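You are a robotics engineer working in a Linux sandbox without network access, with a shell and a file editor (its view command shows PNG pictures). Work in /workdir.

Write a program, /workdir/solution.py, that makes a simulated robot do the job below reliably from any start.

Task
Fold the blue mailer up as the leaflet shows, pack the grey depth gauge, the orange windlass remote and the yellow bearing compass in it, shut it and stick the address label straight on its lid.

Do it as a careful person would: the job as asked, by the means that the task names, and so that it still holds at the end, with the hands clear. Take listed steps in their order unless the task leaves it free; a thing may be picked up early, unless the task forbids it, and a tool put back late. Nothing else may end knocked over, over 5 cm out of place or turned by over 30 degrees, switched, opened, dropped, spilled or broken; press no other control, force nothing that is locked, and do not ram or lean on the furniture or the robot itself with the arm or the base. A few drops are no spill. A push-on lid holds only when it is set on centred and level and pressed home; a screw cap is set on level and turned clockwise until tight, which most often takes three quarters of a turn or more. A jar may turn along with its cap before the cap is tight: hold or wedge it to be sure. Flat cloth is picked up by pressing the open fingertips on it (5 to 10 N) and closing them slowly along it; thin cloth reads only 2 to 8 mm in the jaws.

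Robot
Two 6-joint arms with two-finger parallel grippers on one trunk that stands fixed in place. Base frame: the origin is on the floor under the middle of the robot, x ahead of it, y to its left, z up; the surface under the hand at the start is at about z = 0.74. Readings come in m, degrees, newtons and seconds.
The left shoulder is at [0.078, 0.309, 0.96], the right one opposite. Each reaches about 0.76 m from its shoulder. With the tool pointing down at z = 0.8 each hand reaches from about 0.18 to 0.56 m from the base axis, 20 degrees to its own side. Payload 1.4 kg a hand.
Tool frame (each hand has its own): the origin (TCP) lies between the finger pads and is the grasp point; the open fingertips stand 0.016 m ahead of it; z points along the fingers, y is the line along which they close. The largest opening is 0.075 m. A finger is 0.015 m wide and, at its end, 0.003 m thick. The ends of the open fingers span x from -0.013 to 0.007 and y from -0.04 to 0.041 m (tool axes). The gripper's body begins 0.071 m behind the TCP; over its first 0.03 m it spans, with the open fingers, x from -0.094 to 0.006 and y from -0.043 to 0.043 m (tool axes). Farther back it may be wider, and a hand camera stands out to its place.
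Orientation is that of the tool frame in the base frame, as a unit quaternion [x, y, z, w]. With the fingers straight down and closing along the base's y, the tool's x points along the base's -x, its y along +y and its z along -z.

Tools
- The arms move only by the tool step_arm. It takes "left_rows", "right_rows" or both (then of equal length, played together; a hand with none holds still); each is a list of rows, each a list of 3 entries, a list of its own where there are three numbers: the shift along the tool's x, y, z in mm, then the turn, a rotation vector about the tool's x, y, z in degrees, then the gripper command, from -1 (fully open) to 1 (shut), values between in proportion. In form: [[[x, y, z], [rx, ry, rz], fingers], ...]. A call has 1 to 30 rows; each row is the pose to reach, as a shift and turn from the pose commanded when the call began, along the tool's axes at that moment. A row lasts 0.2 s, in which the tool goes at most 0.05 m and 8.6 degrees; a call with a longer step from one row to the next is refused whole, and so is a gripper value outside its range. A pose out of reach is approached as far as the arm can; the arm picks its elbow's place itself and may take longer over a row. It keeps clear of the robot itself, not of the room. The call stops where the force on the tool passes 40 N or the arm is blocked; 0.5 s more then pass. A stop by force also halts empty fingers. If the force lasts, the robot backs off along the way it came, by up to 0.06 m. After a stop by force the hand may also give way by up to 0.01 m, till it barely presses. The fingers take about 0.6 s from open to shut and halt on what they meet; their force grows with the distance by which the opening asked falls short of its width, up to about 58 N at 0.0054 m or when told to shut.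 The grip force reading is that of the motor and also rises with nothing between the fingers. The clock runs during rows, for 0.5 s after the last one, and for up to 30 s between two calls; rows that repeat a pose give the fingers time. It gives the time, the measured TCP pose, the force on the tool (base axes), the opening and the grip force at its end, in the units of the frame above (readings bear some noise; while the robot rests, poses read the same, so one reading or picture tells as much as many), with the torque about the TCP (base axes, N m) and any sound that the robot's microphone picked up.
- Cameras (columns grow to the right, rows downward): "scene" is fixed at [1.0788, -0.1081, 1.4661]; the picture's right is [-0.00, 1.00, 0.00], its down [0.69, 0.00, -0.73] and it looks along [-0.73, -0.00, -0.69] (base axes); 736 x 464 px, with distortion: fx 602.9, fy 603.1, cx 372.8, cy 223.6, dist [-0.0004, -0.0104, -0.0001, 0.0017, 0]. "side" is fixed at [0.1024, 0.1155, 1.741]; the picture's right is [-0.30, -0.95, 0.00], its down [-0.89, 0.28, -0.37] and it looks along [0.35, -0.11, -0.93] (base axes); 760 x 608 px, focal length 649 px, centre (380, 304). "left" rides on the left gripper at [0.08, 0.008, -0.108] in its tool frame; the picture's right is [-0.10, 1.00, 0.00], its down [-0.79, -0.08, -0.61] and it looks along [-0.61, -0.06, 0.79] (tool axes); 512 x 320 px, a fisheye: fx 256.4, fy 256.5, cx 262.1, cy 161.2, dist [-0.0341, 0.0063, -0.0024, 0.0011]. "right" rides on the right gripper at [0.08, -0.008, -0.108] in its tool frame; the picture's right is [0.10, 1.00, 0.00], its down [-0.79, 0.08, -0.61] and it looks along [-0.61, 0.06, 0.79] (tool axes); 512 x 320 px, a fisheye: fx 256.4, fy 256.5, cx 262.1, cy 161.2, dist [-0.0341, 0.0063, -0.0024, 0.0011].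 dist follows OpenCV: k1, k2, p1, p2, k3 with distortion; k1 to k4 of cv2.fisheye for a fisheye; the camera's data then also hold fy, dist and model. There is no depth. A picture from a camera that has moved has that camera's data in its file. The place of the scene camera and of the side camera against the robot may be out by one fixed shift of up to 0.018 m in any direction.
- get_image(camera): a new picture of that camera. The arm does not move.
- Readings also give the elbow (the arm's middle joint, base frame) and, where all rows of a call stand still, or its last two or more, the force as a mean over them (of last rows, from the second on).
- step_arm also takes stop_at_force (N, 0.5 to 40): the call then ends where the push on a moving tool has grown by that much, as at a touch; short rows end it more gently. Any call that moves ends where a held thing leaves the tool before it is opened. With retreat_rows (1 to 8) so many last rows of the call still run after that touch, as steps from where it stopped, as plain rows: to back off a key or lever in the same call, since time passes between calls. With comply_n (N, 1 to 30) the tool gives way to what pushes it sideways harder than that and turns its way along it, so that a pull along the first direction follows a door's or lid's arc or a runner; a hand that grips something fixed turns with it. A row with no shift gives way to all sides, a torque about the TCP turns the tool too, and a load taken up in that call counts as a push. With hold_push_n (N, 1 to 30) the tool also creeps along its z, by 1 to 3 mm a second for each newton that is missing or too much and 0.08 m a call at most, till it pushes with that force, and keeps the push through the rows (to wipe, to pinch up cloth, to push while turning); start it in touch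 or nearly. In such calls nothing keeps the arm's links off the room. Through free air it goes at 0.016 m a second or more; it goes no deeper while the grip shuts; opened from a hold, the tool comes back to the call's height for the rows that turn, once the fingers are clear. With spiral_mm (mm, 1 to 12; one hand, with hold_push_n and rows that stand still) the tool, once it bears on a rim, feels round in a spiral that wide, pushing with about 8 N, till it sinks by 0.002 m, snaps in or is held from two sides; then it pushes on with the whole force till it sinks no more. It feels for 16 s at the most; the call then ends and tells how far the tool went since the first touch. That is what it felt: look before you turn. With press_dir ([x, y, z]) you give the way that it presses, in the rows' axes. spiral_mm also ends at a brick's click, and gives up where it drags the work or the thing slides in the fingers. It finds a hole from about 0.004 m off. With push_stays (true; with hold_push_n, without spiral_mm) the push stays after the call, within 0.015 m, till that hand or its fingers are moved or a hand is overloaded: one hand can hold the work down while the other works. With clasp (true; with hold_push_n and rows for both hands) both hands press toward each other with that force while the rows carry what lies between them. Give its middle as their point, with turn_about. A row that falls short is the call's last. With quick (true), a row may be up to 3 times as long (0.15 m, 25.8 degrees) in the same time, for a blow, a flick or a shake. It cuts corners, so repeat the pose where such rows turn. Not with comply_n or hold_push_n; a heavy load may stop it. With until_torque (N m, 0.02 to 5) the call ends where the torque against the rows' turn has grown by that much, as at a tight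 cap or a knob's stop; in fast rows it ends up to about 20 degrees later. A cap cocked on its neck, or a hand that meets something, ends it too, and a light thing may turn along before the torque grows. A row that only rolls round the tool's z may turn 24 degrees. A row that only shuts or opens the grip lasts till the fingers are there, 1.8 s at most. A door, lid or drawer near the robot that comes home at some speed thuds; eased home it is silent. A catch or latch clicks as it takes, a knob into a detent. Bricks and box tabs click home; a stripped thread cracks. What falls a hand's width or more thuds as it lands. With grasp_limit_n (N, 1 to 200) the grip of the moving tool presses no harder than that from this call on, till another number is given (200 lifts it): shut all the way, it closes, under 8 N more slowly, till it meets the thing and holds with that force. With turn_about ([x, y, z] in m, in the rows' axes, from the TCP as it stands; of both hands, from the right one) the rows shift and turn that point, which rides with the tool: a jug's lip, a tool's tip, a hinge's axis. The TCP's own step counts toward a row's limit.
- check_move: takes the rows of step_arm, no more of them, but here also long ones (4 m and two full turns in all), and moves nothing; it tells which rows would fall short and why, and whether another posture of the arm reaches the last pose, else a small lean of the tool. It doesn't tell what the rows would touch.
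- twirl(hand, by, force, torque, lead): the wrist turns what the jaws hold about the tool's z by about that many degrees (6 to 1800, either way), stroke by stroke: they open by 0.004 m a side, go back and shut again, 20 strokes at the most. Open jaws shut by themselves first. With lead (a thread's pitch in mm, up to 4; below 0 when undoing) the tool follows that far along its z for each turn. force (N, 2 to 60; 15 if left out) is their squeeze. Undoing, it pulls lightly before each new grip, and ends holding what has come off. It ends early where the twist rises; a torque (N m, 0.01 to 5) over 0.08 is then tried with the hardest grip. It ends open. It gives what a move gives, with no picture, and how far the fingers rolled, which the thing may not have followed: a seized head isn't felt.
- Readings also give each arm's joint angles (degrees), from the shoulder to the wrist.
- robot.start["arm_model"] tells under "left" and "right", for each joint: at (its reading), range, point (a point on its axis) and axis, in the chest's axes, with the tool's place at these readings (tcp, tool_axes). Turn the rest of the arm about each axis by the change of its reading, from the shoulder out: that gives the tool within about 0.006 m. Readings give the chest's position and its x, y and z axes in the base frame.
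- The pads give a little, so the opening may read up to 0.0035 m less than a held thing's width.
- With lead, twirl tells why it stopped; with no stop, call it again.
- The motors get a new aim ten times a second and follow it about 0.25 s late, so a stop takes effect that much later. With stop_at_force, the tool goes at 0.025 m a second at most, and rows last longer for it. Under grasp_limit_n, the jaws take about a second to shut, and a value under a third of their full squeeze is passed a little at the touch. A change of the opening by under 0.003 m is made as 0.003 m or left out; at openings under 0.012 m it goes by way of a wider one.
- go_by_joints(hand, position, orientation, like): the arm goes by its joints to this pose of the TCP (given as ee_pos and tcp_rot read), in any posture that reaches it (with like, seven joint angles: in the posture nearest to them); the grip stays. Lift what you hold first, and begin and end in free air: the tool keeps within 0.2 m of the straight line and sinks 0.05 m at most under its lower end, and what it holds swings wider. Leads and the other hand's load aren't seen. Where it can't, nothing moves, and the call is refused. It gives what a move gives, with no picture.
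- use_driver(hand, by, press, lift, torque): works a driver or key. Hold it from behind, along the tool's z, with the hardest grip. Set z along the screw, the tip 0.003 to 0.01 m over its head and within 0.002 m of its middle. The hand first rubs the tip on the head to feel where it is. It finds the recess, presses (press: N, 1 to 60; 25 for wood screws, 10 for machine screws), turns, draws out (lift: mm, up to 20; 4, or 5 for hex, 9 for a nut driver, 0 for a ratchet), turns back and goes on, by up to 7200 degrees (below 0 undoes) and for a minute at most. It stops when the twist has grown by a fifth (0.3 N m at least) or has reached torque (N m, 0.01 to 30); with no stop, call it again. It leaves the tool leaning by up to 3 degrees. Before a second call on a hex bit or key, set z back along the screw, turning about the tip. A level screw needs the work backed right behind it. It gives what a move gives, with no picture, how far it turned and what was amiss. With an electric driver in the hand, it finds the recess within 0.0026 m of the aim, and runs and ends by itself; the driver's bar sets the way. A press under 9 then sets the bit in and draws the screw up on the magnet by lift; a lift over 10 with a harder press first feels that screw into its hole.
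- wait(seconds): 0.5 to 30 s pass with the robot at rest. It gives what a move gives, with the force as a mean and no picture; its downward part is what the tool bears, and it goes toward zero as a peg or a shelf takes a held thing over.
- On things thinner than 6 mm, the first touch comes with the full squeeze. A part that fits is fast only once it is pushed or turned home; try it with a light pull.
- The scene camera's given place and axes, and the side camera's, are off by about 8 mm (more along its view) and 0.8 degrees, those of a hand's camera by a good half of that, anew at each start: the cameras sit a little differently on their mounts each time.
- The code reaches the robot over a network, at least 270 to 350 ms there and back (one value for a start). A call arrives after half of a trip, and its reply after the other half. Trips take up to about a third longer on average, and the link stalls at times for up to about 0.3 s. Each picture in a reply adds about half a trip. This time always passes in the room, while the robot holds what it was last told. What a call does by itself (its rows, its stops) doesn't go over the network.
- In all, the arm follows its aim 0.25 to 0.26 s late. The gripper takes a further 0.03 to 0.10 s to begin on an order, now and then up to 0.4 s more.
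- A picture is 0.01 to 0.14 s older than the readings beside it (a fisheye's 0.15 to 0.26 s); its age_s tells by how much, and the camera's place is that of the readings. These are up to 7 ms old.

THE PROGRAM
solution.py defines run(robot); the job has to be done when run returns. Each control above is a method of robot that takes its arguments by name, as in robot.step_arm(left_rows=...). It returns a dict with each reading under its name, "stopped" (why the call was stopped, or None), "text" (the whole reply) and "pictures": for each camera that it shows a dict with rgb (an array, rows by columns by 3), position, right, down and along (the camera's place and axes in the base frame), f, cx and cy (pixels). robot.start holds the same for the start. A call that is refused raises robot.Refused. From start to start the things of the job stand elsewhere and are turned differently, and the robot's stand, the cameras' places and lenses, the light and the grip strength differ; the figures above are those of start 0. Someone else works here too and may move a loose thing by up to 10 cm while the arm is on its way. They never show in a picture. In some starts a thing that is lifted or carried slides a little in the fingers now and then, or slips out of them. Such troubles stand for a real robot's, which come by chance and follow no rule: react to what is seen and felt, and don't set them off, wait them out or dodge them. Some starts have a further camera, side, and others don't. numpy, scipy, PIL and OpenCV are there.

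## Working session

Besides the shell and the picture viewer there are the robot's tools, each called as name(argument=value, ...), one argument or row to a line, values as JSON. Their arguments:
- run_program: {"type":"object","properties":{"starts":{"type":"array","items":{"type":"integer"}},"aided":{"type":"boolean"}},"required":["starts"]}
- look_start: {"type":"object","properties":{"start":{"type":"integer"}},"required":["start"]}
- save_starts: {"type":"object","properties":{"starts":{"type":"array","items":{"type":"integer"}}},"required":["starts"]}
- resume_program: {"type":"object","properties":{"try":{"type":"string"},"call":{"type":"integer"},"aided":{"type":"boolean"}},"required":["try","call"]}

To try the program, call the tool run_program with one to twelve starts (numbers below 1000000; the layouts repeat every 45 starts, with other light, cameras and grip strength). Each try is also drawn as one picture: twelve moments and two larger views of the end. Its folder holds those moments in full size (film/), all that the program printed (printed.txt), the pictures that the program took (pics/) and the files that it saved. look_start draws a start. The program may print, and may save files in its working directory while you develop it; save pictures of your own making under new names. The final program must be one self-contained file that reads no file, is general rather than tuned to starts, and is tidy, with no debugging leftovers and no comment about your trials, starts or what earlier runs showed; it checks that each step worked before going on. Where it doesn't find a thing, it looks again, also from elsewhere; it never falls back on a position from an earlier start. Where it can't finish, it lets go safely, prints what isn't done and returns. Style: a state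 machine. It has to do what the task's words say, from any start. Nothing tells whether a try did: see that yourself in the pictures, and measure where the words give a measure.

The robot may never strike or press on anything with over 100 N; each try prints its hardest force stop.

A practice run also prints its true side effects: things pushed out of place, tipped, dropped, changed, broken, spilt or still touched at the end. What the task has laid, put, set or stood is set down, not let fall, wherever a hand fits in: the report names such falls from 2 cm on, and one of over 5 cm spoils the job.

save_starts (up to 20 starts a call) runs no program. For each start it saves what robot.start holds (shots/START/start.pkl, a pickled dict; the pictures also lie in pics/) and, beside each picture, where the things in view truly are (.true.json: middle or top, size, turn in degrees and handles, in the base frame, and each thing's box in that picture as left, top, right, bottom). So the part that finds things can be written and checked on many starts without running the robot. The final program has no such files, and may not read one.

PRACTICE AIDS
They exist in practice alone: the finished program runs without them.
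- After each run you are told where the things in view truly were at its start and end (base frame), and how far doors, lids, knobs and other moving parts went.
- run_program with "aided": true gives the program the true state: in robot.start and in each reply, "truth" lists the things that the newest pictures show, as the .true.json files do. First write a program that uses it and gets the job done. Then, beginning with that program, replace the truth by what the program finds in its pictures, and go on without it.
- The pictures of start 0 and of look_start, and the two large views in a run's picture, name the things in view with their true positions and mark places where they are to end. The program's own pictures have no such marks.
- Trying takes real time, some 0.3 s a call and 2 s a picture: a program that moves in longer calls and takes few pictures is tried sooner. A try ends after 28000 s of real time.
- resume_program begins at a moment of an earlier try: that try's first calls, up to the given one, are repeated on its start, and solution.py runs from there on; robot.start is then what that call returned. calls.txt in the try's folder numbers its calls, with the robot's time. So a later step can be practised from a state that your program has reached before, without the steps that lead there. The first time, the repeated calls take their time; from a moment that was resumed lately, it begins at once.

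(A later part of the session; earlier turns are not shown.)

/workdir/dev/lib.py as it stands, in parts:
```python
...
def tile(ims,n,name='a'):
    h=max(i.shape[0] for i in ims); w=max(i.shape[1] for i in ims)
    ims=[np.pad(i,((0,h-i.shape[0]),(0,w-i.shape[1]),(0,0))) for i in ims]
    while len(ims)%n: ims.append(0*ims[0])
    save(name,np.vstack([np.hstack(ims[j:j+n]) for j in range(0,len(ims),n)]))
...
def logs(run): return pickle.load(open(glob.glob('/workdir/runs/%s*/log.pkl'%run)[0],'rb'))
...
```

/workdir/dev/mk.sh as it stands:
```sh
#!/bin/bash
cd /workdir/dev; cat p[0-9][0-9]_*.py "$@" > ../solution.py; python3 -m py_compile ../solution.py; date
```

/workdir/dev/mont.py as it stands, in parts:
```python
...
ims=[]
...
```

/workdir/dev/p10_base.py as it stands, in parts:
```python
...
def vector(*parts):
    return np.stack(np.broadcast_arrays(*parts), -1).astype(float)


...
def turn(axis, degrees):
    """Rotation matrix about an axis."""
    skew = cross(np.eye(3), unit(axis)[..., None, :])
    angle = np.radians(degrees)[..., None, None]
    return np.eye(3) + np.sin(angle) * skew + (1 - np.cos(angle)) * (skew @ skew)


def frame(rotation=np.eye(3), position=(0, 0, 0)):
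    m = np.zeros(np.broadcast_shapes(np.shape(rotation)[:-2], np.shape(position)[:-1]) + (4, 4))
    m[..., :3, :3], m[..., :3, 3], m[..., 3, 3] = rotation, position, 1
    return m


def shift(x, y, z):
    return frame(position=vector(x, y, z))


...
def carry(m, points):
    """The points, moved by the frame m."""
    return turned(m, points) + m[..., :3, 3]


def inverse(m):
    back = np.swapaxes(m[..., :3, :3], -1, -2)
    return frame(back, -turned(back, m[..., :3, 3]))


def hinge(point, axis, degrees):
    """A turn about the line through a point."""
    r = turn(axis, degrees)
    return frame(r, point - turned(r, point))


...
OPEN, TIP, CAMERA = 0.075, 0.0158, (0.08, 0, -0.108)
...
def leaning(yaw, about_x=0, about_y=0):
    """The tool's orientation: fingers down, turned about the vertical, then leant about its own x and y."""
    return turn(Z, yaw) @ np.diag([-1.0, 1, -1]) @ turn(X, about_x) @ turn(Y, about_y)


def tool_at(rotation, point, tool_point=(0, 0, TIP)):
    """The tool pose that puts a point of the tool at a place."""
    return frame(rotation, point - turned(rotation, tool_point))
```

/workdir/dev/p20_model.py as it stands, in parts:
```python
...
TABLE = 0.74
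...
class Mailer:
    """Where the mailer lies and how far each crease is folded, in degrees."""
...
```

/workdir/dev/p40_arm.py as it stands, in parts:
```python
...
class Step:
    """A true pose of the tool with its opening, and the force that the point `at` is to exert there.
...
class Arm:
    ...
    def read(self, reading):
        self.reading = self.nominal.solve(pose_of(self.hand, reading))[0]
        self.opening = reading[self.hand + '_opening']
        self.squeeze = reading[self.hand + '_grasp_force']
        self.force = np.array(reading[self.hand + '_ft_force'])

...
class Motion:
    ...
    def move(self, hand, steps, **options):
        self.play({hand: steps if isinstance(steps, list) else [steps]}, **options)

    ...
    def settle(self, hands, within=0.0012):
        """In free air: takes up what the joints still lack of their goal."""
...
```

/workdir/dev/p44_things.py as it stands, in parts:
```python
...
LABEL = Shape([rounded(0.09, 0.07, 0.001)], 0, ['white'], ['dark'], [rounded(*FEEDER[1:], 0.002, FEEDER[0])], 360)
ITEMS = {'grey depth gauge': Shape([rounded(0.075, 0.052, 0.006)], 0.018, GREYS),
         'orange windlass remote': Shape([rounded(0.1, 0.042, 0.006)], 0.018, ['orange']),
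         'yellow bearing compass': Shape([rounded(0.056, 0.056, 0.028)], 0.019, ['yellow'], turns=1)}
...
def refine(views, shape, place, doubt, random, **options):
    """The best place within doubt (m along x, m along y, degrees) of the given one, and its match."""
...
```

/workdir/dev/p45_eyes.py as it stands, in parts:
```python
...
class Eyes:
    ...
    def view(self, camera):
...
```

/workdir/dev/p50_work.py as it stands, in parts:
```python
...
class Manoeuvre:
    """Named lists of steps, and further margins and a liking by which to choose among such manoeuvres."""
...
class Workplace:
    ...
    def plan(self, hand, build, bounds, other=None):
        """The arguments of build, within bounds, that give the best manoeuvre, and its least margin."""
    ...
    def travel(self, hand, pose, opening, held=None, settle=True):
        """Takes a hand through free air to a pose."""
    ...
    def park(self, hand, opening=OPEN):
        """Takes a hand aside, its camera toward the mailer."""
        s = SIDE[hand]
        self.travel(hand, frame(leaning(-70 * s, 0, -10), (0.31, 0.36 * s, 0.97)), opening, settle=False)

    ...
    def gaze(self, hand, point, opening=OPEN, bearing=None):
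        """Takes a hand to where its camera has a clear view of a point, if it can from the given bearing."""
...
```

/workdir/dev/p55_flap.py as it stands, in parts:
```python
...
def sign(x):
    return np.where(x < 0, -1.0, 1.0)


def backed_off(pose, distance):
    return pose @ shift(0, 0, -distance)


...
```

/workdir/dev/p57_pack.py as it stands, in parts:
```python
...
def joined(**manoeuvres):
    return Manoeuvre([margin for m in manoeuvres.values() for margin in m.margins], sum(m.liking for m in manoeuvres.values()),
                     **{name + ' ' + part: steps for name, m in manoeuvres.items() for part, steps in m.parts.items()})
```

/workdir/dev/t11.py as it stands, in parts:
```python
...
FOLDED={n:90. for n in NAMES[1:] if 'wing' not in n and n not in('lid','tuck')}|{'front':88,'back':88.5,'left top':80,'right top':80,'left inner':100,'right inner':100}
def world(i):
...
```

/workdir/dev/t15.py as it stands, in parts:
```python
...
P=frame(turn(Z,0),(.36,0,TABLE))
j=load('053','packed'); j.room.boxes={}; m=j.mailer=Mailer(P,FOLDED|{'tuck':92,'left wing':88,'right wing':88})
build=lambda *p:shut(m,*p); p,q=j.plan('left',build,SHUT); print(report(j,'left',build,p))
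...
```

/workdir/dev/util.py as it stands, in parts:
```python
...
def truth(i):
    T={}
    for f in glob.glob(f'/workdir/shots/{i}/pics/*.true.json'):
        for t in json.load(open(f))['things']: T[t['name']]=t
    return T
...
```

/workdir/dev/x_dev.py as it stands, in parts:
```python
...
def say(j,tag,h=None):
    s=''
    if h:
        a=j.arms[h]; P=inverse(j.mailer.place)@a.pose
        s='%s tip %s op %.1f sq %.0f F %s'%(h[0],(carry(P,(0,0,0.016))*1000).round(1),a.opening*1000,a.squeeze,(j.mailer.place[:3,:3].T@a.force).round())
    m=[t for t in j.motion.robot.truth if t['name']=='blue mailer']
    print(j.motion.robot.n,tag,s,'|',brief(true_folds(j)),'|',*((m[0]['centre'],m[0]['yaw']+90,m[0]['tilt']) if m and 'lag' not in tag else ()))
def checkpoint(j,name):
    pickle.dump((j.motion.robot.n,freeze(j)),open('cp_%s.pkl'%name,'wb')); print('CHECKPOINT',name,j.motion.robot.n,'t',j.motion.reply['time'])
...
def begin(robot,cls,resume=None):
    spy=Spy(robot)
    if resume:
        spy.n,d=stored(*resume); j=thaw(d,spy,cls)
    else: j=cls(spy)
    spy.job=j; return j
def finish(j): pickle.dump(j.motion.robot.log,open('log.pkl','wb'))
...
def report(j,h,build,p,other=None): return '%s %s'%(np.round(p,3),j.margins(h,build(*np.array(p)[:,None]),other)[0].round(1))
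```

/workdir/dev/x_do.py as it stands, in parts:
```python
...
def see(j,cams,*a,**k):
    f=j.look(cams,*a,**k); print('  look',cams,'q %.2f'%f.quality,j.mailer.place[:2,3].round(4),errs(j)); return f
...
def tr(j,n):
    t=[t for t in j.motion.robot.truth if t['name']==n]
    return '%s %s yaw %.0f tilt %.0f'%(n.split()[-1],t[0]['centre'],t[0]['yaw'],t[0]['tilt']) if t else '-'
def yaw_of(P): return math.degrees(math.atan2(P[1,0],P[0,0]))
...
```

View /workdir/v/a.png

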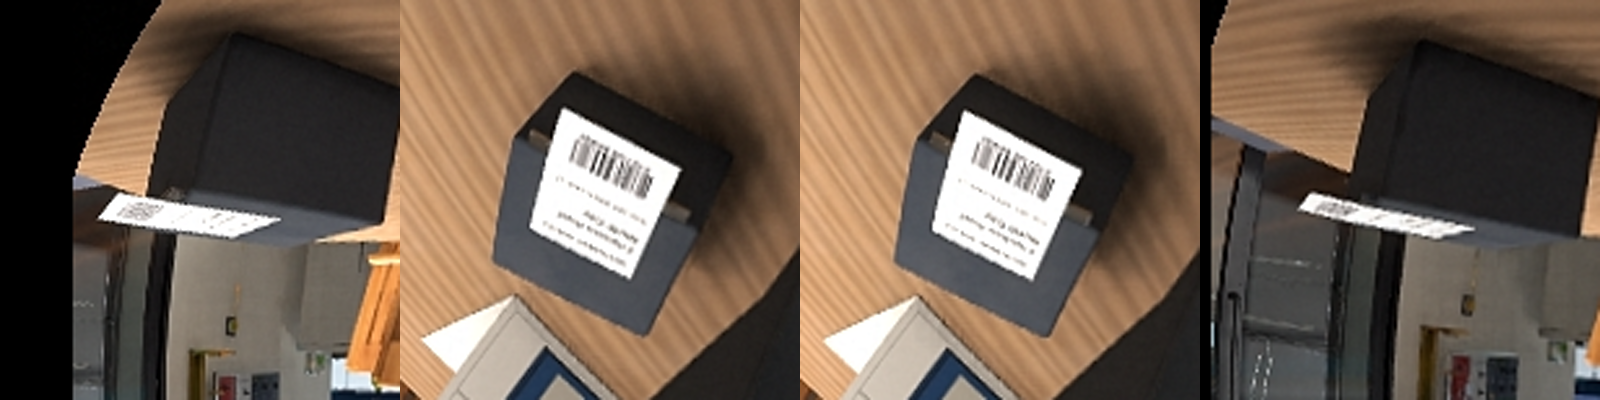

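View /workdir/v/leaf.png

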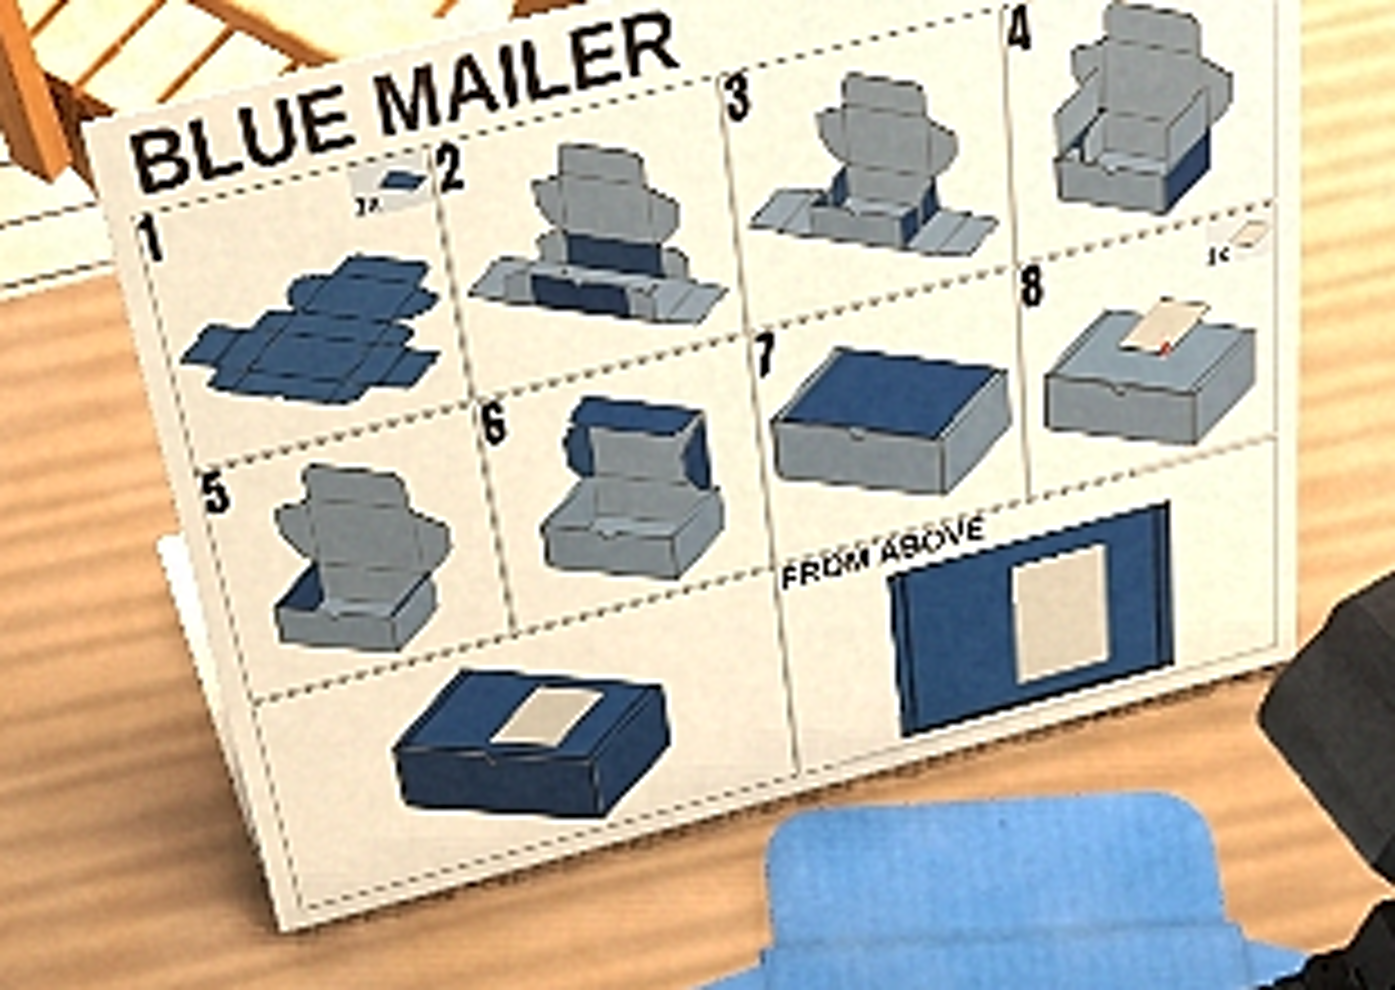

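```bash
cd /workdir/dev; cat t11.py util.py; cat > t24.py <<'E'
from lib import *
for i in range(45):
    T={t['name']:t for t in truth(i)}
    g=lambda n:'%s %4.0f'%(np.array(T[n]['centre'][:2]),T[n]['yaw']+90) if n in T else '-'
    print(i,'mailer',g('blue mailer'),'label',g('address label'),'board',g('instrument board'),'gauge',g('grey depth gauge'))
E
python t24.py
```

```text
from lib import *
exec(open('x_do.py').read())
import sys
FOLDED={n:90. for n in NAMES[1:] if 'wing' not in n and n not in('lid','tuck')}|{'front':88,'back':88.5,'left top':80,'right top':80,'left inner':100,'right inner':100}
def world(i):
    j=load('018','survey'); T=truth(i); j.room.boxes={}
    for a in j.arms.values(): a.true=a.nominal; a.errors=np.array([np.zeros(6),SAG]); a.seen=np.zeros(6)
    j.places={n:frame(turn(Z,T[n]['yaw']),(*T[n]['centre'][:2],BOARD_TOP)) for n in ITEMS}
    r=T['orange windlass remote']; B=j.board=frame(turn(Z,(r['yaw']+180)%180-90-4),(r['centre'][0],r['centre'][1],TABLE))
    j.room.add('board',B,(.14,.08,.009)); j.room.add('basket',B@shift(.1,.25,0),(.2,.15,.1)); j.room.add('leaflet',B@shift(.35,-.36,0),(.17,.28,.3))
    for n,p in j.places.items(): j.room.add(n,p,(*ITEMS[n].half,ITEMS[n].height))
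    t=T['address label']; j.label=frame(turn(Z,t['yaw']+90),(*t['centre'][:2],FEEDER_TOP))
    j.room.add('feeder',j.label@shift(.039,0,-.075),(.06,.06,.075)); j.room.add('label',j.label,(.045,.035,.001))
    j.mailer=Mailer(frame(turn(Z,T['blue mailer']['yaw']+90),(*T['blue mailer']['centre'][:2],TABLE)))
    return j
if __name__=='__main__':
  for i in map(int,sys.argv[1:]):
    j=world(i); j.mailer=Mailer(frame(np.eye(3),(0.36,min(0,j.board[1,3]-.22),TABLE)),FOLDED)
    for n,sh in ITEMS.items():
        del j.room.boxes[n]; slot=j.mailer.place@shift(*SLOTS[n],CARD); rnd=sh.turns==1
        def build(along,lean,flip,askew,tilt,cant,spin):
            g=item_grip(sh,along,lean,flip); return joined(take=take(j.mailer,sh,j.places[n],g,askew,tilt),lay=lay(j.mailer,sh,slot@frame(turn(Z,spin*rnd+(not rnd)*(90+90*sign(spin)))),g,cant))
        a=sh.half[0]*0.4*(not rnd)
        t0=time.time(); p,s=j.plan('left',build,[(-a,a),(-45,45),(-1,1),(-180,180) if rnd else(-32,32),(-8,8),(-12,12),(-180,180)])
        print(i,n[0],'r=%.2f'%np.hypot(j.places[n][0,3]-.06,j.places[n][1,3]-.3),report(j,'left',build,p),round(time.time()-t0,1))
import json,glob,pickle,os
import numpy as np, cv2
from scipy.spatial.transform import Rotation as Rot
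np.set_printoptions(precision=4,suppress=True,linewidth=200)
def truth(i):
    T={}
    for f in glob.glob(f'/workdir/shots/{i}/pics/*.true.json'):
        for t in json.load(open(f))['things']: T[t['name']]=t
    return T
def start(i): return pickle.load(open(f'/workdir/shots/{i}/start.pkl','rb'))
def loadpic(path):
    d=json.load(open(path[:-4]+'.json'))
    d={k:(np.array(v) if isinstance(v,list) else v) for k,v in d.items()}
    d['rgb']=cv2.imread(path)[:,:,::-1].copy()
    return d
def save(name,rgb): cv2.imwrite('/workdir/v/'+name+'.png',np.ascontiguousarray(rgb[:,:,::-1]) if rgb.ndim==3 else rgb)
def gam(im,g=0.6): return (255*(im/255.)**g).astype(np.uint8)
def proj(c,P):
    R=np.array([c['right'],c['down'],c['along']]); X=(np.asarray(P)-c['position'])@R.T
    fx=c['f']; fy=c.get('fy',fx); d=c.get('dist')
    if c.get('model')=='fisheye':
        r=np.hypot(X[...,0],X[...,1])+1e-12; t=np.arctan2(r,X[...,2]); t2=t*t
        s=t*(1+t2*(d[0]+t2*(d[1]+t2*(d[2]+t2*d[3]))))/r
        x,y=X[...,0]*s,X[...,1]*s
    else:
        x,y=X[...,0]/X[...,2],X[...,1]/X[...,2]
        if d is not None:
            r2=x*x+y*y; k=1+r2*(d[0]+r2*(d[1]+r2*d[4]))
            x,y=x*k+2*d[2]*x*y+d[3]*(r2+2*x*x), y*k+d[2]*(r2+2*y*y)+2*d[3]*x*y
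    return np.stack([fx*x+c['cx'],fy*y+c['cy']],-1)Traceback (most recent call last):
  File "/workdir/dev/t24.py", line 3, in <module>
    T={t['name']:t for t in truth(i)}
       ~^^^^^^^^
TypeError: string indices must be integers, not 'str'
```

```bash
cd /workdir/dev; sed -i "s/T={t\['name'\]:t for t in truth(i)}/T=truth(i)/" t24.py; python t24.py
```

```text
0 mailer [ 0.36  -0.149]  -14 label [ 0.46  -0.393]  -33 board - gauge [0.573 0.156]  -11
1 mailer [ 0.36  -0.071]   23 label [ 0.508 -0.39 ]  -10 board - gauge [0.622 0.229]   -5
2 mailer [ 0.243 -0.123]    0 label [ 0.424 -0.416]  -18 board - gauge [0.534 0.19 ]   -3
3 mailer [ 0.36  -0.063]   27 label [ 0.463 -0.362]  -17 board - gauge [0.557 0.264]   -8
4 mailer [ 0.401 -0.137]   16 label [ 0.591 -0.439]    9 board - gauge [0.686 0.235]   -5
5 mailer [0.345 0.011]   23 label [ 0.561 -0.291]   23 board - gauge [0.619 0.311]   -9
6 mailer [ 0.245 -0.02 ]   15 label [ 0.43  -0.271]   22 board - gauge [0.514 0.3  ]  -14
7 mailer [ 0.356 -0.072]   17 label [ 0.557 -0.347]  -13 board - gauge [0.613 0.251]  -14
8 mailer [0.281 0.006]   14 label [ 0.465 -0.26 ]  -17 board - gauge [0.536 0.314]   -9
9 mailer [ 0.319 -0.141]   -6 label [ 0.51  -0.378]    2 board - gauge [0.559 0.212]   -8
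10 mailer [ 0.343 -0.1  ]   18 label [ 0.502 -0.347]  -18 board [0.529 0.238]    0 gauge [0.614 0.238]   -3
11 mailer [ 0.35  -0.015]  -11 label [ 0.476 -0.333]   22 board - gauge [0.694 0.277]    1
12 mailer [ 0.344 -0.18 ]    1 label [ 0.524 -0.445]  -15 board - gauge [0.633 0.177]   -4
13 mailer [ 0.437 -0.214]   22 label [ 0.611 -0.441]  -34 board - gauge [0.661 0.117]   -4
14 mailer [ 0.394 -0.033]   14 label [ 0.533 -0.335]   37 board - gauge [0.628 0.269]   -7
15 mailer [ 0.242 -0.06 ]   -1 label [ 0.417 -0.497]   22 board - gauge [0.408 0.19 ]  175
16 mailer [ 0.303 -0.057]   -3 label [ 0.421 -0.294]   11 board - gauge [0.535 0.328]   -6
17 mailer [ 0.394 -0.206]   26 label [ 0.564 -0.504]   -6 board - gauge [0.665 0.111]   -7
18 mailer [ 0.271 -0.075]   19 label [ 0.408 -0.404]    4 board - gauge [0.532 0.238]   -1
19 mailer [ 0.254 -0.177]   -1 label [ 0.404 -0.41 ]  -13 board - gauge [0.529 0.148]  -14
20 mailer [ 0.293 -0.112]    9 label [ 0.45  -0.398]  -18 board - gauge [0.589 0.168]   -5
21 mailer [ 0.245 -0.031]   -1 label [ 0.42  -0.355]  -17 board [0.427 0.274]   -9 gauge [0.511 0.26 ]  -12
22 mailer [ 0.302 -0.044]  -23 label [ 0.438 -0.366]  -18 board - gauge [0.514 0.256]  -13
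23 mailer [ 0.307 -0.178]    2 label [ 0.387 -0.489]   14 board - gauge [0.536 0.171]   -5
24 mailer [ 0.301 -0.191]   31 label [ 0.394 -0.533]    5 board - gauge [0.513 0.13 ]   -4
25 mailer [ 0.294 -0.232]   -6 label [ 0.424 -0.476]   -1 board - gauge [0.524 0.101]   -9
26 mailer [ 0.398 -0.037]   -9 label [ 0.518 -0.309]  -17 board - gauge [0.621 0.272]   -8
27 mailer [ 0.325 -0.196]   10 label [ 0.471 -0.487]   38 board - gauge [0.576 0.108]   -6
28 mailer [ 0.305 -0.174]   20 label [ 0.479 -0.398]  -16 board - gauge [0.575 0.184]   -2
29 mailer [ 0.333 -0.167]   29 label [ 0.499 -0.469]  -11 board - gauge [0.568 0.165]   -7
30 mailer [ 0.405 -0.191]    6 label [ 0.516 -0.5  ]   33 board - gauge [0.624 0.174]   -5
31 mailer [ 0.284 -0.139]  -13 label [ 0.4   -0.526]   25 board - gauge [0.461 0.121]  183
32 mailer [ 0.368 -0.047]    8 label [ 0.516 -0.354]   -3 board - gauge [0.629 0.28 ]   -5
33 mailer [ 0.392 -0.214]   19 label [ 0.59  -0.473]    3 board - gauge [0.671 0.128]   -2
34 mailer [ 0.314 -0.214]   -5 label [ 0.479 -0.496]  -24 board - gauge [0.497 0.129]   -4
35 mailer [ 0.275 -0.2  ]  -10 label [ 0.425 -0.476]   11 board - gauge [0.421 0.185]  175
36 mailer [ 0.45  -0.222]   -8 label [ 0.602 -0.508]   13 board - gauge [0.683 0.116]  -10
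37 mailer [ 0.369 -0.046]   16 label [ 0.545 -0.328]   26 board - gauge [0.605 0.271]   -5
38 mailer [ 0.319 -0.132]   19 label [ 0.484 -0.394]   -5 board - gauge [0.573 0.239]   -4
39 mailer [ 0.24  -0.175]    7 label [ 0.394 -0.521]   26 board - gauge [0.509 0.122]   -8
40 mailer [ 0.31 -0.19]   -9 label [ 0.414 -0.408]  -34 board - gauge [0.519 0.164]   -5
41 mailer [ 0.325 -0.246]    3 label [ 0.495 -0.477]  -19 board - gauge [0.562 0.122]   -7
42 mailer [ 0.305 -0.103]  -18 label [ 0.462 -0.397]   30 board [0.445 0.289]   -2 gauge [0.53  0.286]   -5
43 mailer [ 0.259 -0.178]  -13 label [ 0.45  -0.443]  -21 board - gauge [0.528 0.139]  -16
44 mailer [0.46  0.018]  -32 label [ 0.598 -0.306]  -27 board [0.597 0.341]    0 gauge [0.682 0.341]   -3
```

```bash
cd /workdir/dev; cat > p58_label.py <<'E'


# ---------------------------------------------------------------- ways to handle the label

LABEL_SPOT, LABEL_HOLD = (0.0, -0.02, 0.0703), -0.035


def label_grip(across, askew, pitch, flip):
    """The tool's pose in the label's frame when it holds the end that stands out from the feeder."""
    rotation = turn(Y, pitch) @ turn(Z, askew) @ turn(Y, -90) @ leaning(90 * sign(flip))
    return tool_at(rotation, vector(LABEL_HOLD, across, 0), (0.001, 0, TIP))


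def label_point(pitch):
    """From the label's frame as it lies to its frame once it is free in fingers that are pitched down."""
    return hinge(vector(LABEL_HOLD, 0, 0), Y, pitch)


def peel(mailer, place, across, askew, pitch, flip):
    """Takes the label by its free end and peels it off the feeder."""
    pose, gap = place @ label_grip(across, askew, pitch, flip), 0.02
    margins = [(0.031 - abs(across)) / 0.005, (0.04 + across * np.sign(askew) - 0.03 * abs(np.sin(np.radians(askew)))) / 0.03]
    lift = [place @ shift(0.1 * length, 0, 0.45 * length) @ inverse(place) @ pose for length in (0.02, 0.05, 0.08)]
    return Manoeuvre(
        margins=margins, hover=[Step(place @ shift(-0.03, 0, 0.03 * np.tan(np.radians(pitch))) @ inverse(place) @ pose, gap, card=mailer)],
        enter=[Step(pose, gap, card=mailer)], shut=[Step(pose, 0)] * 2,
        lift=[Step(up, 0) for up in lift] + [Step(shift(0, 0, 0.035) @ lift[-1], 0, card=mailer)])


def apply_label(mailer, grip, pitch, about, slope):
    """Lays the held label on the lid, far end first, and draws the finger out from under it."""
    spot = mailer.place @ frame(turn(Z, 90 + 90 * sign(about)), LABEL_SPOT)

    def step(up, opening=0.0, back=0.0, touch=('lid',)):
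        pose = spot @ shift(0, 0, up) @ label_point(slope - pitch) @ grip
        return Step(backed_off(pose, back), opening, card=mailer, touch=touch)

    return Manoeuvre(
        liking=-((slope - 15) / 40) ** 2, hover=[step(0.02 + 0.08 * np.sin(np.radians(slope)), touch=())],
        lower=[step(0.004)], leave=[step(0.007, 0.008), step(0.007, 0.008, 0.03), step(0.03, 0.008, 0.04, ())])
E
cat >> x_do.py <<'E'
LABEL_BOUNDS=[(-.028,.028),(-100,100),(0,40),(-1,1),(-1,1),(8,40)]
def label_plan(j):
    def build(across,askew,pitch,flip,about,slope):
        M=joined(peel=peel(j.mailer,j.label,across,askew,pitch,flip),apply=apply_label(j.mailer,label_grip(across,askew,pitch,flip),pitch,about,slope))
        M.liking=M.liking-(pitch/50)**2-(askew/150)**2; return M
    return build
E
cat > t25.py <<'E'
from t11 import *
SHUT=FOLDED|{n:90. for n in('lid','tuck','left wing','right wing')}
for i in map(int,sys.argv[1:]):
    j=world(i); del j.room.boxes['label']
    for n in ITEMS: del j.room.boxes[n]
    for x,yaw in ((0.36,0),(0.40,0),(0.38,20)):
        j.mailer=Mailer(frame(turn(Z,yaw),(x,min(0,j.board[1,3]-.22),TABLE)),SHUT)
        build=label_plan(j); p,s=j.plan('right',build,LABEL_BOUNDS); print(i,x,yaw,j.label[:2,3],round(yaw_of(j.label)),report(j,'right',build,p))
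E
python t25.py 14 0 6 8 13 15 24 27 31 36 40 44
```

```text
14 0.36 0 [ 0.533 -0.335] 37 [-0.022 -1.995  9.684  0.095 -0.762 32.38 ] [0.5 0.6 2.  0.8 2.  1.4 1.9 2. ]
14 0.4 0 [ 0.533 -0.335] 37 [ -0.024 -10.77   14.361   0.45   -0.297  28.384] [0.6 1.6 2.  1.7 2.  0.8 1.5 1.9]
14 0.38 20 [ 0.533 -0.335] 37 [ 0.011  1.78   4.647 -0.357 -0.046 29.585] [0.9 1.3 2.  1.4 2.  1.2 4.  1.7]
0 0.36 0 [ 0.46  -0.393] -33 [  0.    -14.353  12.142   0.465  -0.239  33.749] [1.1 1.  2.  1.2 2.  0.9 6.1 1.1]
0 0.4 0 [ 0.46  -0.393] -33 [-0.015 -8.789 16.22   0.462 -0.319 28.832] [1.  1.6 2.  1.8 2.  0.9 3.3 1.7]
0 0.38 20 [ 0.46  -0.393] -33 [-0.013 -6.291 17.695  0.432 -0.638 31.144] [1.  1.1 2.  1.3 2.  1.2 3.7 1.6]
6 0.36 0 [ 0.43  -0.271] 22 [-0.011 28.388  5.658 -0.4   -0.466 36.611] [0.1 1.6 2.  1.4 2.  0.1 4.  0.5]
6 0.4 0 [ 0.43  -0.271] 22 [ 0.014 20.18  12.018 -0.989 -0.67  26.996] [0.2 1.  2.  0.5 2.  0.3 3.3 1.5]
6 0.38 20 [ 0.43  -0.271] 22 [ 0.02  11.234 18.787 -0.372 -0.78  31.953] [0.9 1.5 2.  1.1 2.  1.  2.1 1.8]
8 0.36 0 [ 0.465 -0.26 ] -17 [ -0.015 -13.869  12.947   0.307  -0.688  33.682] [1.4 1.  2.  1.1 2.  0.9 3.2 1.6]
8 0.4 0 [ 0.465 -0.26 ] -17 [-0.006 -6.815 17.106  0.624 -0.582 27.556] [1.6 1.2 2.  1.4 2.  0.9 4.9 1.4]
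8 0.38 20 [ 0.465 -0.26 ] -17 [-0.008 -1.717 20.114  0.251 -0.908 31.492] [1.5 1.4 2.  1.6 2.  1.1 4.5 1.6]
13 0.36 0 [ 0.611 -0.441] -34 [ 0.01   0.415  9.082  1.    -1.    33.834] [0.9 0.9 2.  1.1 2.  1.6 4.2 1.7]
13 0.4 0 [ 0.611 -0.441] -34 [-0.012 -8.22  10.245  0.84  -0.794 28.343] [1.6 1.4 2.  1.6 2.  0.9 3.8 1.6]
13 0.38 20 [ 0.611 -0.441] -34 [ -0.013 -10.469  10.404   0.405  -1.     32.351] [1.  1.2 2.  1.4 2.  1.1 3.5 1.6]
15 0.36 0 [ 0.417 -0.497] 22 [ 0.002 21.818 18.956 -0.57  -0.721 34.054] [-0.   0.9  2.   1.1  2.   0.4  5.7  1. ]
15 0.4 0 [ 0.417 -0.497] 22 [ 0.007 17.682 14.449 -0.842 -0.921 27.47 ] [0.4 1.1 2.  0.6 2.  0.4 4.8 1.3]
15 0.38 20 [ 0.417 -0.497] 22 [-0.015 -6.492  9.703 -0.156 -0.612 35.753] [0.9 2.  2.  2.  2.  1.7 3.2 1.7]
24 0.36 0 [ 0.394 -0.533] 5 [  0.01  -21.64   29.162   0.222  -0.88   34.228] [0.2 0.8 2.  0.6 2.  0.5 4.1 0.6]
24 0.4 0 [ 0.394 -0.533] 5 [ 0.022 15.242  8.186 -0.148 -0.882 35.968] [0.4 2.  2.  2.  2.  1.  1.8 1.8]
24 0.38 20 [ 0.394 -0.533] 5 [-0.004 18.332 13.554 -0.897 -1.    40.   ] [0.9 2.  2.  2.  2.  0.9 5.3 0.9]
27 0.36 0 [ 0.471 -0.487] 38 [ -0.021 -15.415   5.258   0.713  -0.216  36.012] [0.2 1.4 2.  1.7 2.  0.9 2.1 1.8]
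27 0.4 0 [ 0.471 -0.487] 38 [ 0.021  8.218 19.895 -0.635 -0.458 31.716] [0.2 2.  2.  2.  2.  1.1 1.9 1.9]
27 0.38 20 [ 0.471 -0.487] 38 [ -0.    -16.783   4.629  -0.626  -0.025  40.   ] [0.7 2.  2.  2.  2.  1.8 6.1 1.1]
31 0.36 0 [ 0.4   -0.526] 25 [-0.009 10.537 20.374 -0.669 -0.213 40.   ] [-0.2  2.   2.   2.   2.   1.3  4.4  0.8]
31 0.4 0 [ 0.4   -0.526] 25 [ 0.026 12.941 15.65  -0.187 -0.14  32.309] [0.3 2.  2.  2.  2.  0.9 1.1 2. ]
31 0.38 20 [ 0.4   -0.526] 25 [ -0.019 -17.344   5.365  -0.054  -1.     40.   ] [0.8 2.  2.  2.  2.  1.8 2.4 1.7]
36 0.36 0 [ 0.602 -0.508] 13 [-0.023 -0.419  9.543  0.723 -0.992 34.074] [1.5 0.9 2.  1.2 2.  1.6 1.6 2.1]
36 0.4 0 [ 0.602 -0.508] 13 [-0.023 -0.452  9.469  1.    -1.    29.235] [1.4 1.5 2.  1.7 2.  1.3 1.6 2.1]
36 0.38 20 [ 0.602 -0.508] 13 [-0.014 -7.328 10.548  0.868 -0.368 32.528] [0.9 1.4 2.  1.7 2.  1.2 3.4 1.7]
40 0.36 0 [ 0.414 -0.408] -34 [ -0.004 -15.03   14.796   0.217  -0.403  34.587] [1.1 1.2 2.  1.3 2.  0.9 5.4 1.2]
40 0.4 0 [ 0.414 -0.408] -34 [ 0.006 -8.816 17.813  0.156 -0.599 29.742] [1.1 1.7 2.  1.7 2.  1.  5.  1. ]
40 0.38 20 [ 0.414 -0.408] -34 [ -0.007 -12.559  17.685   0.954  -0.589  32.134] [1.4 1.  2.  1.2 2.  0.9 4.9 1.3]
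44 0.36 0 [ 0.598 -0.306] -27 [-0.015 -8.04   9.159  1.    -0.928 33.899] [1.6 1.  2.  1.1 2.  1.3 3.3 1.7]
44 0.4 0 [ 0.598 -0.306] -27 [-0.016 -7.546  9.443  0.933 -1.    28.395] [1.6 1.5 2.  1.6 2.  0.9 3.  1.7]
44 0.38 20 [ 0.598 -0.306] -27 [-0.011 -0.584 11.583  0.412 -1.    31.045] [1.5 1.4 2.  1.6 2.  1.4 4.1 1.7]
```

```bash
cd /workdir/dev; python - <<'E'
s=open('p58_label.py').read()
a=s.index('    def step(up, opening'); 
s=s[:a]+'''    def step(share, up, opening=0.0, back=0.0, touch=('lid',)):
        rise, length = np.radians(share * slope), LABEL.half[0] - LABEL_HOLD
        pose = spot @ shift(length * (1 - np.cos(rise)), 0, length * np.sin(rise) + up) @ label_point(slope - pitch) @ grip
        return Step(backed_off(pose, back), opening, card=mailer, touch=touch)

    return Manoeuvre(
        liking=-((slope - 15) / 40) ** 2, hover=[step(1, 0.02, touch=())],
        lower=[step(1, 0.003), step(0.7, 0.003), step(0.4, 0.003), step(0, 0.004)],
        leave=[step(0, 0.007, 0.008), step(0, 0.001, 0.008, 0.025), step(0, 0.02, 0.008, 0.035, ())])
'''
open('p58_label.py','w').write(s)
E
cat > e36.py <<'E'
def see_label(j,cams):
    V=[j.eyes.view(c) for c in cams]; j.label,m=refine(V,LABEL,j.label,(.008,.008,6),j.random,other=('dark','wood')); print('label',m,j.label[:2,3],yaw_of(j.label),tr(j,'address label'))
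def run(robot):
    j=begin(robot,Workplace,('059','shut')); h='right'
    try:
        for n in ('label',*ITEMS): j.room.boxes.pop(n,0)
        j.gaze(h,j.label[:3,3]); see_label(j,[h])
        build=label_plan(j); p,s=j.plan(h,build,LABEL_BOUNDS); print(report(j,h,build,p))
        M=build(*p); st=M['peel hover'][0]; j.travel(h,st.pose,st.opening)
        def tell(tag):
            for c in ('right','left','scene'): j.eyes.view(c)
            say(j,tag,h); print('    ',[t for t in j.motion.robot.truth if t['name']=='address label'])
        j.gaze('left',carry(j.mailer.place,(0,-.1,.07)),bearing=-Y)
        tell('hover'); j.motion.move(h,M['peel enter'],speed=0.01); j.motion.settle([h]); tell('enter')
        j.motion.move(h,M['peel shut'],grasp_limit_n=200); tell('shut')
        for st in M['peel lift']: j.motion.move(h,st,speed=0.006); tell('lift')
        checkpoint(j,'peeled')
        st=M['apply hover'][0]; j.travel(h,shift(0,0,.04)@st.pose,0); see(j,['left','scene']); M=build(*p); tell('over')
        j.motion.move(h,M['apply hover']); j.motion.settle([h]); tell('hover'); checkpoint(j,'over')
        for st in M['apply lower']: j.motion.move(h,st,speed=0.006); tell('lower')
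        checkpoint(j,'laid')
        for st in M['apply leave']: j.motion.move(h,[st]*2,speed=0.006,slips=3); tell('leave')
        j.park(h); tell('end')
    finally: finish(j)
E
./mk.sh x_dev.py x_do.py e36.py
```

```text
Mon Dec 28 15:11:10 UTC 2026
```

resume_program(
  try="059_start14",
  call=724,
  aided=true,
)

```text
start 14: the program ran to its end; ended at 1615 s after 83 calls; force stops 0; side effects: none; picture: runs/060_start14/film.png
truly, at the start (base frame, m): blue mailer middle [0.394, -0.033, 0.741], turned -76.0 degrees; grey depth gauge middle [0.628, 0.269, 0.758], turned -97.0 degrees; blue mailer inside top [0.397, -0.032, 0.743], turned -76.0 degrees; orange windlass remote middle [0.538, 0.275, 0.758], turned -90.0 degrees; yellow bearing compass middle [0.454, 0.281, 0.758], turned -94.0 degrees; address label middle [0.533, -0.335, 0.815], turned -53.0 degrees; blue mailer front wall middle [0.302, -0.057, 0.741], turned to 0.0 degrees (shut 90.0, open 0.0); blue mailer right front ear middle [0.334, -0.18, 0.741], turned to -0.0 degrees (shut 90.0, open 0.0); blue mailer right outer wall middle [0.427, -0.166, 0.741], turned to 0.0 degrees (shut 90.0, open 0.0); blue mailer right wall top middle [0.436, -0.202, 0.741], turned to 0.0 degrees (shut 90.0, open 0.0); blue mailer right inner wall middle [0.445, -0.237, 0.741], turned to 0.0 degrees (shut 90.0, open 0.0); blue mailer left front ear middle [0.271, 0.067, 0.741], turned to -0.0 degrees (shut 90.0, open 0.0); blue mailer right back ear middle [0.516, -0.134, 0.741], turned to 0.0 degrees (shut 90.0, open 0.0); blue mailer back wall middle [0.486, -0.01, 0.741], turned to -0.0 degrees (shut 90.0, open 0.0); blue mailer left outer wall middle [0.36, 0.099, 0.741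], turned to 0.0 degrees (shut 90.0, open 0.0); blue mailer left wall top middle [0.351, 0.135, 0.741], turned to 0.0 degrees (shut 90.0, open 0.0)
truly, at the end (base frame, m): blue mailer middle [0.411, 0.031, 0.741], turned -89.0 degrees; grey depth gauge middle [0.422, 0.082, 0.752], turned -177.0 degrees; orange windlass remote middle [0.411, 0.027, 0.752], turned -179.0 degrees; yellow bearing compass middle [0.415, -0.027, 0.752], turned 123.0 degrees; address label middle [0.411, 0.007, 0.811], turned -90.0 degrees; blue mailer lid middle [0.412, 0.031, 0.809], turned to 88.6 degrees (shut 90.0, open 0.0); blue mailer left wall top middle [0.41, 0.131, 0.809], turned to 75.2 degrees (shut 90.0, open 0.0); blue mailer left lid wing middle [0.41, 0.122, 0.784], turned to 93.5 degrees (shut 90.0, open 0.0); blue mailer back wall middle [0.472, 0.032, 0.775], turned to 91.0 degrees (shut 90.0, open 0.0); blue mailer left inner wall middle [0.41, 0.128, 0.777], turned to 103.9 degrees (shut 90.0, open 0.0); blue mailer left outer wall middle [0.41, 0.135, 0.775], turned to 89.8 degrees (shut 90.0, open 0.0); blue mailer left front ear middle [0.376, 0.131, 0.774], turned to 89.6 degrees (shut 90.0, open 0.0); blue mailer tuck flap middle [0.352, 0.031, 0.779], turned to 91.1 degrees (shut 90.0, open 0.0); blue mailer front wall middle [0.349, 0.03, 0.775], turned to 89.3 degrees (shut 90.0, open 0.0); blue mailer right wall top middle [0.413, -0.069, 0.809], turned to 82.4 degrees (shut 90.0, open 0.0); blue mailer right lid wing middle [0.412, -0.06, 0.784], turned to 92.2 degrees (shut 90.0, open 0.0)
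truly, parts that move: blue mailer front wall turns from 90 (shut) to 0 (open) degrees: 0 at the start, 0 to 89.5 on the way, 89.3 at the end; blue mailer right front ear turns from 90 (shut) to 0 (open) degrees: -0 at the start, -0 to 89.6 on the way, 89.5 at the end; blue mailer right outer wall turns from 90 (shut) to 0 (open) degrees: 0 at the start, 0 to 89.7 on the way, 89.6 at the end; blue mailer right wall top turns from 90 (shut) to 0 (open) degrees: 0 at the start, 0 to 83.7 on the way, 82.4 at the end; blue mailer right inner wall turns from 90 (shut) to 0 (open) degrees: 0 at the start, 0 to 96.9 on the way, 96.9 at the end; blue mailer left front ear turns from 90 (shut) to 0 (open) degrees: -0 at the start, -0 to 89.6 on the way, 89.6 at the end; blue mailer right back ear turns from 90 (shut) to 0 (open) degrees: 0 at the start, 0 to 0 on the way, 0 at the end; blue mailer back wall turns from 90 (shut) to 0 (open) degrees: -0 at the start, -0 to 91.1 on the way, 91 at the end
 [0. 2. 0.] | lid=88 tuck=91 Rwing=92 Lwing=94 | [0.411, 0.031, 0.741] 1.0 0
     [{'name': 'address label', 'centre': [0.415, 0.008, 0.846], 'size': [0.07, 0.09, 0.0], 'yaw': -90.0, 'tilt': 35, 'foot_top_z': [0.822, 0.871]}]
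CHECKPOINT over 775 t 1586.4
779 lower r tip [-26.5 -43.3 110.4] op 0.0 sq 59 F [-0. -1.  1.] | lid=88 tuck=91 Rwing=92 Lwing=94 | [0.411, 0.031, 0.741] 1.0 0
     [{'name': 'address label', 'centre': [0.416, 0.008, 0.833], 'size': [0.07, 0.09, 0.0], 'yaw': -90.0, 'tilt': 31, 'foot_top_z': [0.81, 0.855]}]
783 lower r tip [-30.8 -44.  100.2] op 0.0 sq 59 F [ 0. -0.  0.] | lid=88 tuck=91 Rwing=92 Lwing=94 | [0.411, 0.031, 0.741] 1.0 0
     [{'name': 'address label', 'centre': [0.414, 0.007, 0.828], 'size': [0.07, 0.09, 0.0], 'yaw': -90.0, 'tilt': 22, 'foot_top_z': [0.81, 0.845]}]
787 lower r tip [-33.7 -44.3  88.8] op 0.0 sq 59 F [-0. -0. -0.] | lid=88 tuck=91 Rwing=92 Lwing=94 | [0.411, 0.031, 0.741] 1.0 0
     [{'name': 'address label', 'centre': [0.413, 0.007, 0.822], 'size': [0.07, 0.09, 0.0], 'yaw': -90.0, 'tilt': 14, 'foot_top_z': [0.81, 0.834]}]
791 lower r tip [-34.5 -43.6  79.6] op 0.0 sq 59 F [-1. -0.  2.] | tuck=91 lid=89 Rwing=92 Lwing=94 | [0.411, 0.031, 0.741] 1.0 0
     [{'name': 'address label', 'centre': [0.412, 0.007, 0.817], 'size': [0.07, 0.09, 0.0], 'yaw': -90.0, 'tilt': 0, 'foot_top_z': [0.81, 0.824]}]
CHECKPOINT laid 791 t 1597.1
795 leave r tip [-34.9 -43.8  79.5] op 8.4 sq 0 F [ 1.  0. -1.] | tuck=91 lid=89 Rwing=92 Lwing=94 | [0.411, 0.031, 0.741] 1.0 0
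     [{'name': 'address label', 'centre': [0.411, 0.007, 0.815], 'size': [0.07, 0.09, 0.0], 'yaw': -90.0, 'tilt': 8, 'foot_top_z': [0.81, 0.82]}]
799 leave r tip [-56.3 -41.2  84.2] op 8.4 sq 0 F [ 1. -0.  0.] | tuck=91 lid=89 Rwing=92 Lwing=94 | [0.411, 0.031, 0.741] 1.0 0
     [{'name': 'address label', 'centre': [0.411, 0.007, 0.811], 'size': [0.07, 0.09, 0.0], 'yaw': -90.0, 'tilt': 0, 'foot_top_z': [0.81, 0.811]}]
803 leave r tip [-65.2 -38.7 108.1] op 8.4 sq 0 F [ 0.  0. -1.] | tuck=91 lid=89 Rwing=92 Lwing=94 | [0.411, 0.031, 0.741] 1.0 0
     [{'name': 'address label', 'centre': [0.411, 0.007, 0.811], 'size': [0.07, 0.09, 0.0], 'yaw': -90.0, 'tilt': 0, 'foot_top_z': [0.81, 0.811]}]
807 end r tip [ -93.  -388.7  217.7] op 74.9 sq 0 F [-2. -1. -2.] | lid=89 Lwing=94 tuck=91 Rwing=92 | [0.411, 0.031, 0.741] 1.0 0
     [{'name': 'address label', 'centre': [0.411, 0.007, 0.811], 'size': [0.07, 0.09, 0.0], 'yaw': -90.0, 'tilt': 0, 'foot_top_z': [0.81, 0.811]}]
```

```bash
cd /workdir; head -c 3500 runs/060*/printed.txt | sed "s/'name': 'address label', //; s/'size': \[0.07, 0.09, 0.0\], //; s/| tuck.*//; s/| lid.*//"; cat dev/mont.py; cd dev; cat > t26.py <<'E'
from lib import *
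L=logs('060'); ims=[]
for cam in('left','right'):
  S=[l for l in L if l['cam']==cam]; print([l['n'] for l in S])
  for l in S:
    if l['n'] in (744,745,749,748,756,757,760,761,773,774,789,790,793,794,797,798,805,806) or 1:
        im=l['pic']['rgb'].copy(); cv2.putText(im,str(l['n']),(80,20),0,.7,(255,255,0),2); ims.append(cv2.resize(im[:,60:-60],None,fx=.62,fy=.62,interpolation=cv2.INTER_AREA))
tile(ims,7)
E
python t26.py
```

```text
label 0.8677402072482638 [ 0.521 -0.337] 37.30052603760225 label [0.533, -0.335, 0.815] yaw -53 tilt 0
[-0.024 -5.69  11.974  1.    -0.374 27.457] [0.4 1.4 2.  0.9 2.  1.3 1.5 2. ]
733 hover r tip [  76.5 -425.    81.1] op 20.1 sq 0 F [-1. -1. -1.] 
     [{'centre': [0.533, -0.335, 0.815], 'yaw': -53.0, 'tilt': 0, 'foot_top_z': [0.814, 0.816]}]
738 enter r tip [  99.5 -407.1   74.9] op 20.1 sq 0 F [-0.  1.  0.] 
     [{'centre': [0.533, -0.335, 0.815], 'yaw': -53.0, 'tilt': 0, 'foot_top_z': [0.814, 0.816]}]
742 shut r tip [ 100.3 -406.6   78. ] op 0.0 sq 59 F [-0.  0.  0.] 
     [{'centre': [0.533, -0.335, 0.818], 'yaw': -53.0, 'tilt': 0, 'foot_top_z': [0.815, 0.821]}]
746 lift r tip [ 100.7 -405.    84. ] op 0.0 sq 59 F [ 0. -0. -2.] 
     [{'centre': [0.533, -0.335, 0.821], 'yaw': -53.0, 'tilt': 10, 'foot_top_z': [0.815, 0.827]}]
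750 lift r tip [ 103.4 -404.5   96.5] op 0.0 sq 59 F [ 1.  1. -1.] 
     [{'centre': [0.535, -0.335, 0.827], 'yaw': -53.0, 'tilt': 17, 'foot_top_z': [0.815, 0.84]}]
754 lift r tip [ 105.9 -403.   110.1] op 0.0 sq 59 F [ 1.  0. -1.] 
     [{'centre': [0.537, -0.334, 0.839], 'yaw': -54.0, 'tilt': 20, 'foot_top_z': [0.825, 0.853]}]
758 lift r tip [ 106.5 -401.8  144.6] op 0.0 sq 59 F [ 0. -0.  0.] 
     [{'centre': [0.538, -0.333, 0.873], 'yaw': -54.0, 'tilt': 20, 'foot_top_z': [0.859, 0.888]}]
CHECKPOINT peeled 758 t 1565.8
  look ['left', 'scene'] q 0.64 [0.399 0.03 ] lid 92/88
768 over r tip [-23.6 -43.5 164.7] op 0.0 sq 59 F [-3.  0. -1.] 
     [{'centre': [0.415, 0.011, 0.884], 'yaw': -89.0, 'tilt': 35, 'foot_top_z': [0.859, 0.909]}]
775 hover r tip [-25.9 -42.4 126.9] op 0.0 sq 59 F [0. 2. 0.] 
     [{'centre': [0.415, 0.008, 0.846], 'yaw': -90.0, 'tilt': 35, 'foot_top_z': [0.822, 0.871]}]
CHECKPOINT over 775 t 1586.4
779 lower r tip [-26.5 -43.3 110.4] op 0.0 sq 59 F [-0. -1.  1.] 
     [{'centre': [0.416, 0.008, 0.833], 'yaw': -90.0, 'tilt': 31, 'foot_top_z': [0.81, 0.855]}]
783 lower r tip [-30.8 -44.  100.2] op 0.0 sq 59 F [ 0. -0.  0.] 
     [{'centre': [0.414, 0.007, 0.828], 'yaw': -90.0, 'tilt': 22, 'foot_top_z': [0.81, 0.845]}]
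787 lower r tip [-33.7 -44.3  88.8] op 0.0 sq 59 F [-0. -0. -0.] 
     [{'centre': [0.413, 0.00from util import *
import sys
d=sorted(glob.glob('../runs/%s*'%(sys.argv[3] if len(sys.argv)>3 else '')))[-1]
L=pickle.load(open(d+'/log.pkl','rb'))
L=[l for l in L if sys.argv[1]=='all' or l['cam'] in sys.argv[1].split(',')]
sel=eval('L['+sys.argv[2]+']') if ':' in sys.argv[2] else [L[int(i)] for i in sys.argv[2].split(',')]
ims=[]
for l in sel:
    im=l['pic']['rgb']
    if l['cam'] in('scene','side'):
        p=proj(l['pic'],np.array([0.39,-0.04,0.8])); x=int(np.clip(p[0]-200,0,im.shape[1]-400)); y=int(np.clip(p[1]-125,0,im.shape[0]-250)); im=im[y:y+250,x:x+400]
    im=cv2.resize(im,(512,320),interpolation=cv2.INTER_CUBIC); cv2.putText(im,'%s %s'%(l['n'],l['cam']),(5,20),0,0.6,(0,255,0),2); ims.append(im)
n=3 if len(ims)>4 else 2
while len(ims)%n: ims.append(0*ims[0])
save('a',gam(np.vstack([np.hstack(ims[j:j+n]) for j in range(0,len(ims),n)]),0.7))
[732, 737, 741, 745, 749, 753, 757, 764, 767, 774, 778, 782, 786, 790, 794, 798, 802, 806]
[726, 731, 736, 740, 744, 748, 752, 756, 766, 773, 777, 781, 785, 789, 793, 797, 801, 805]
```

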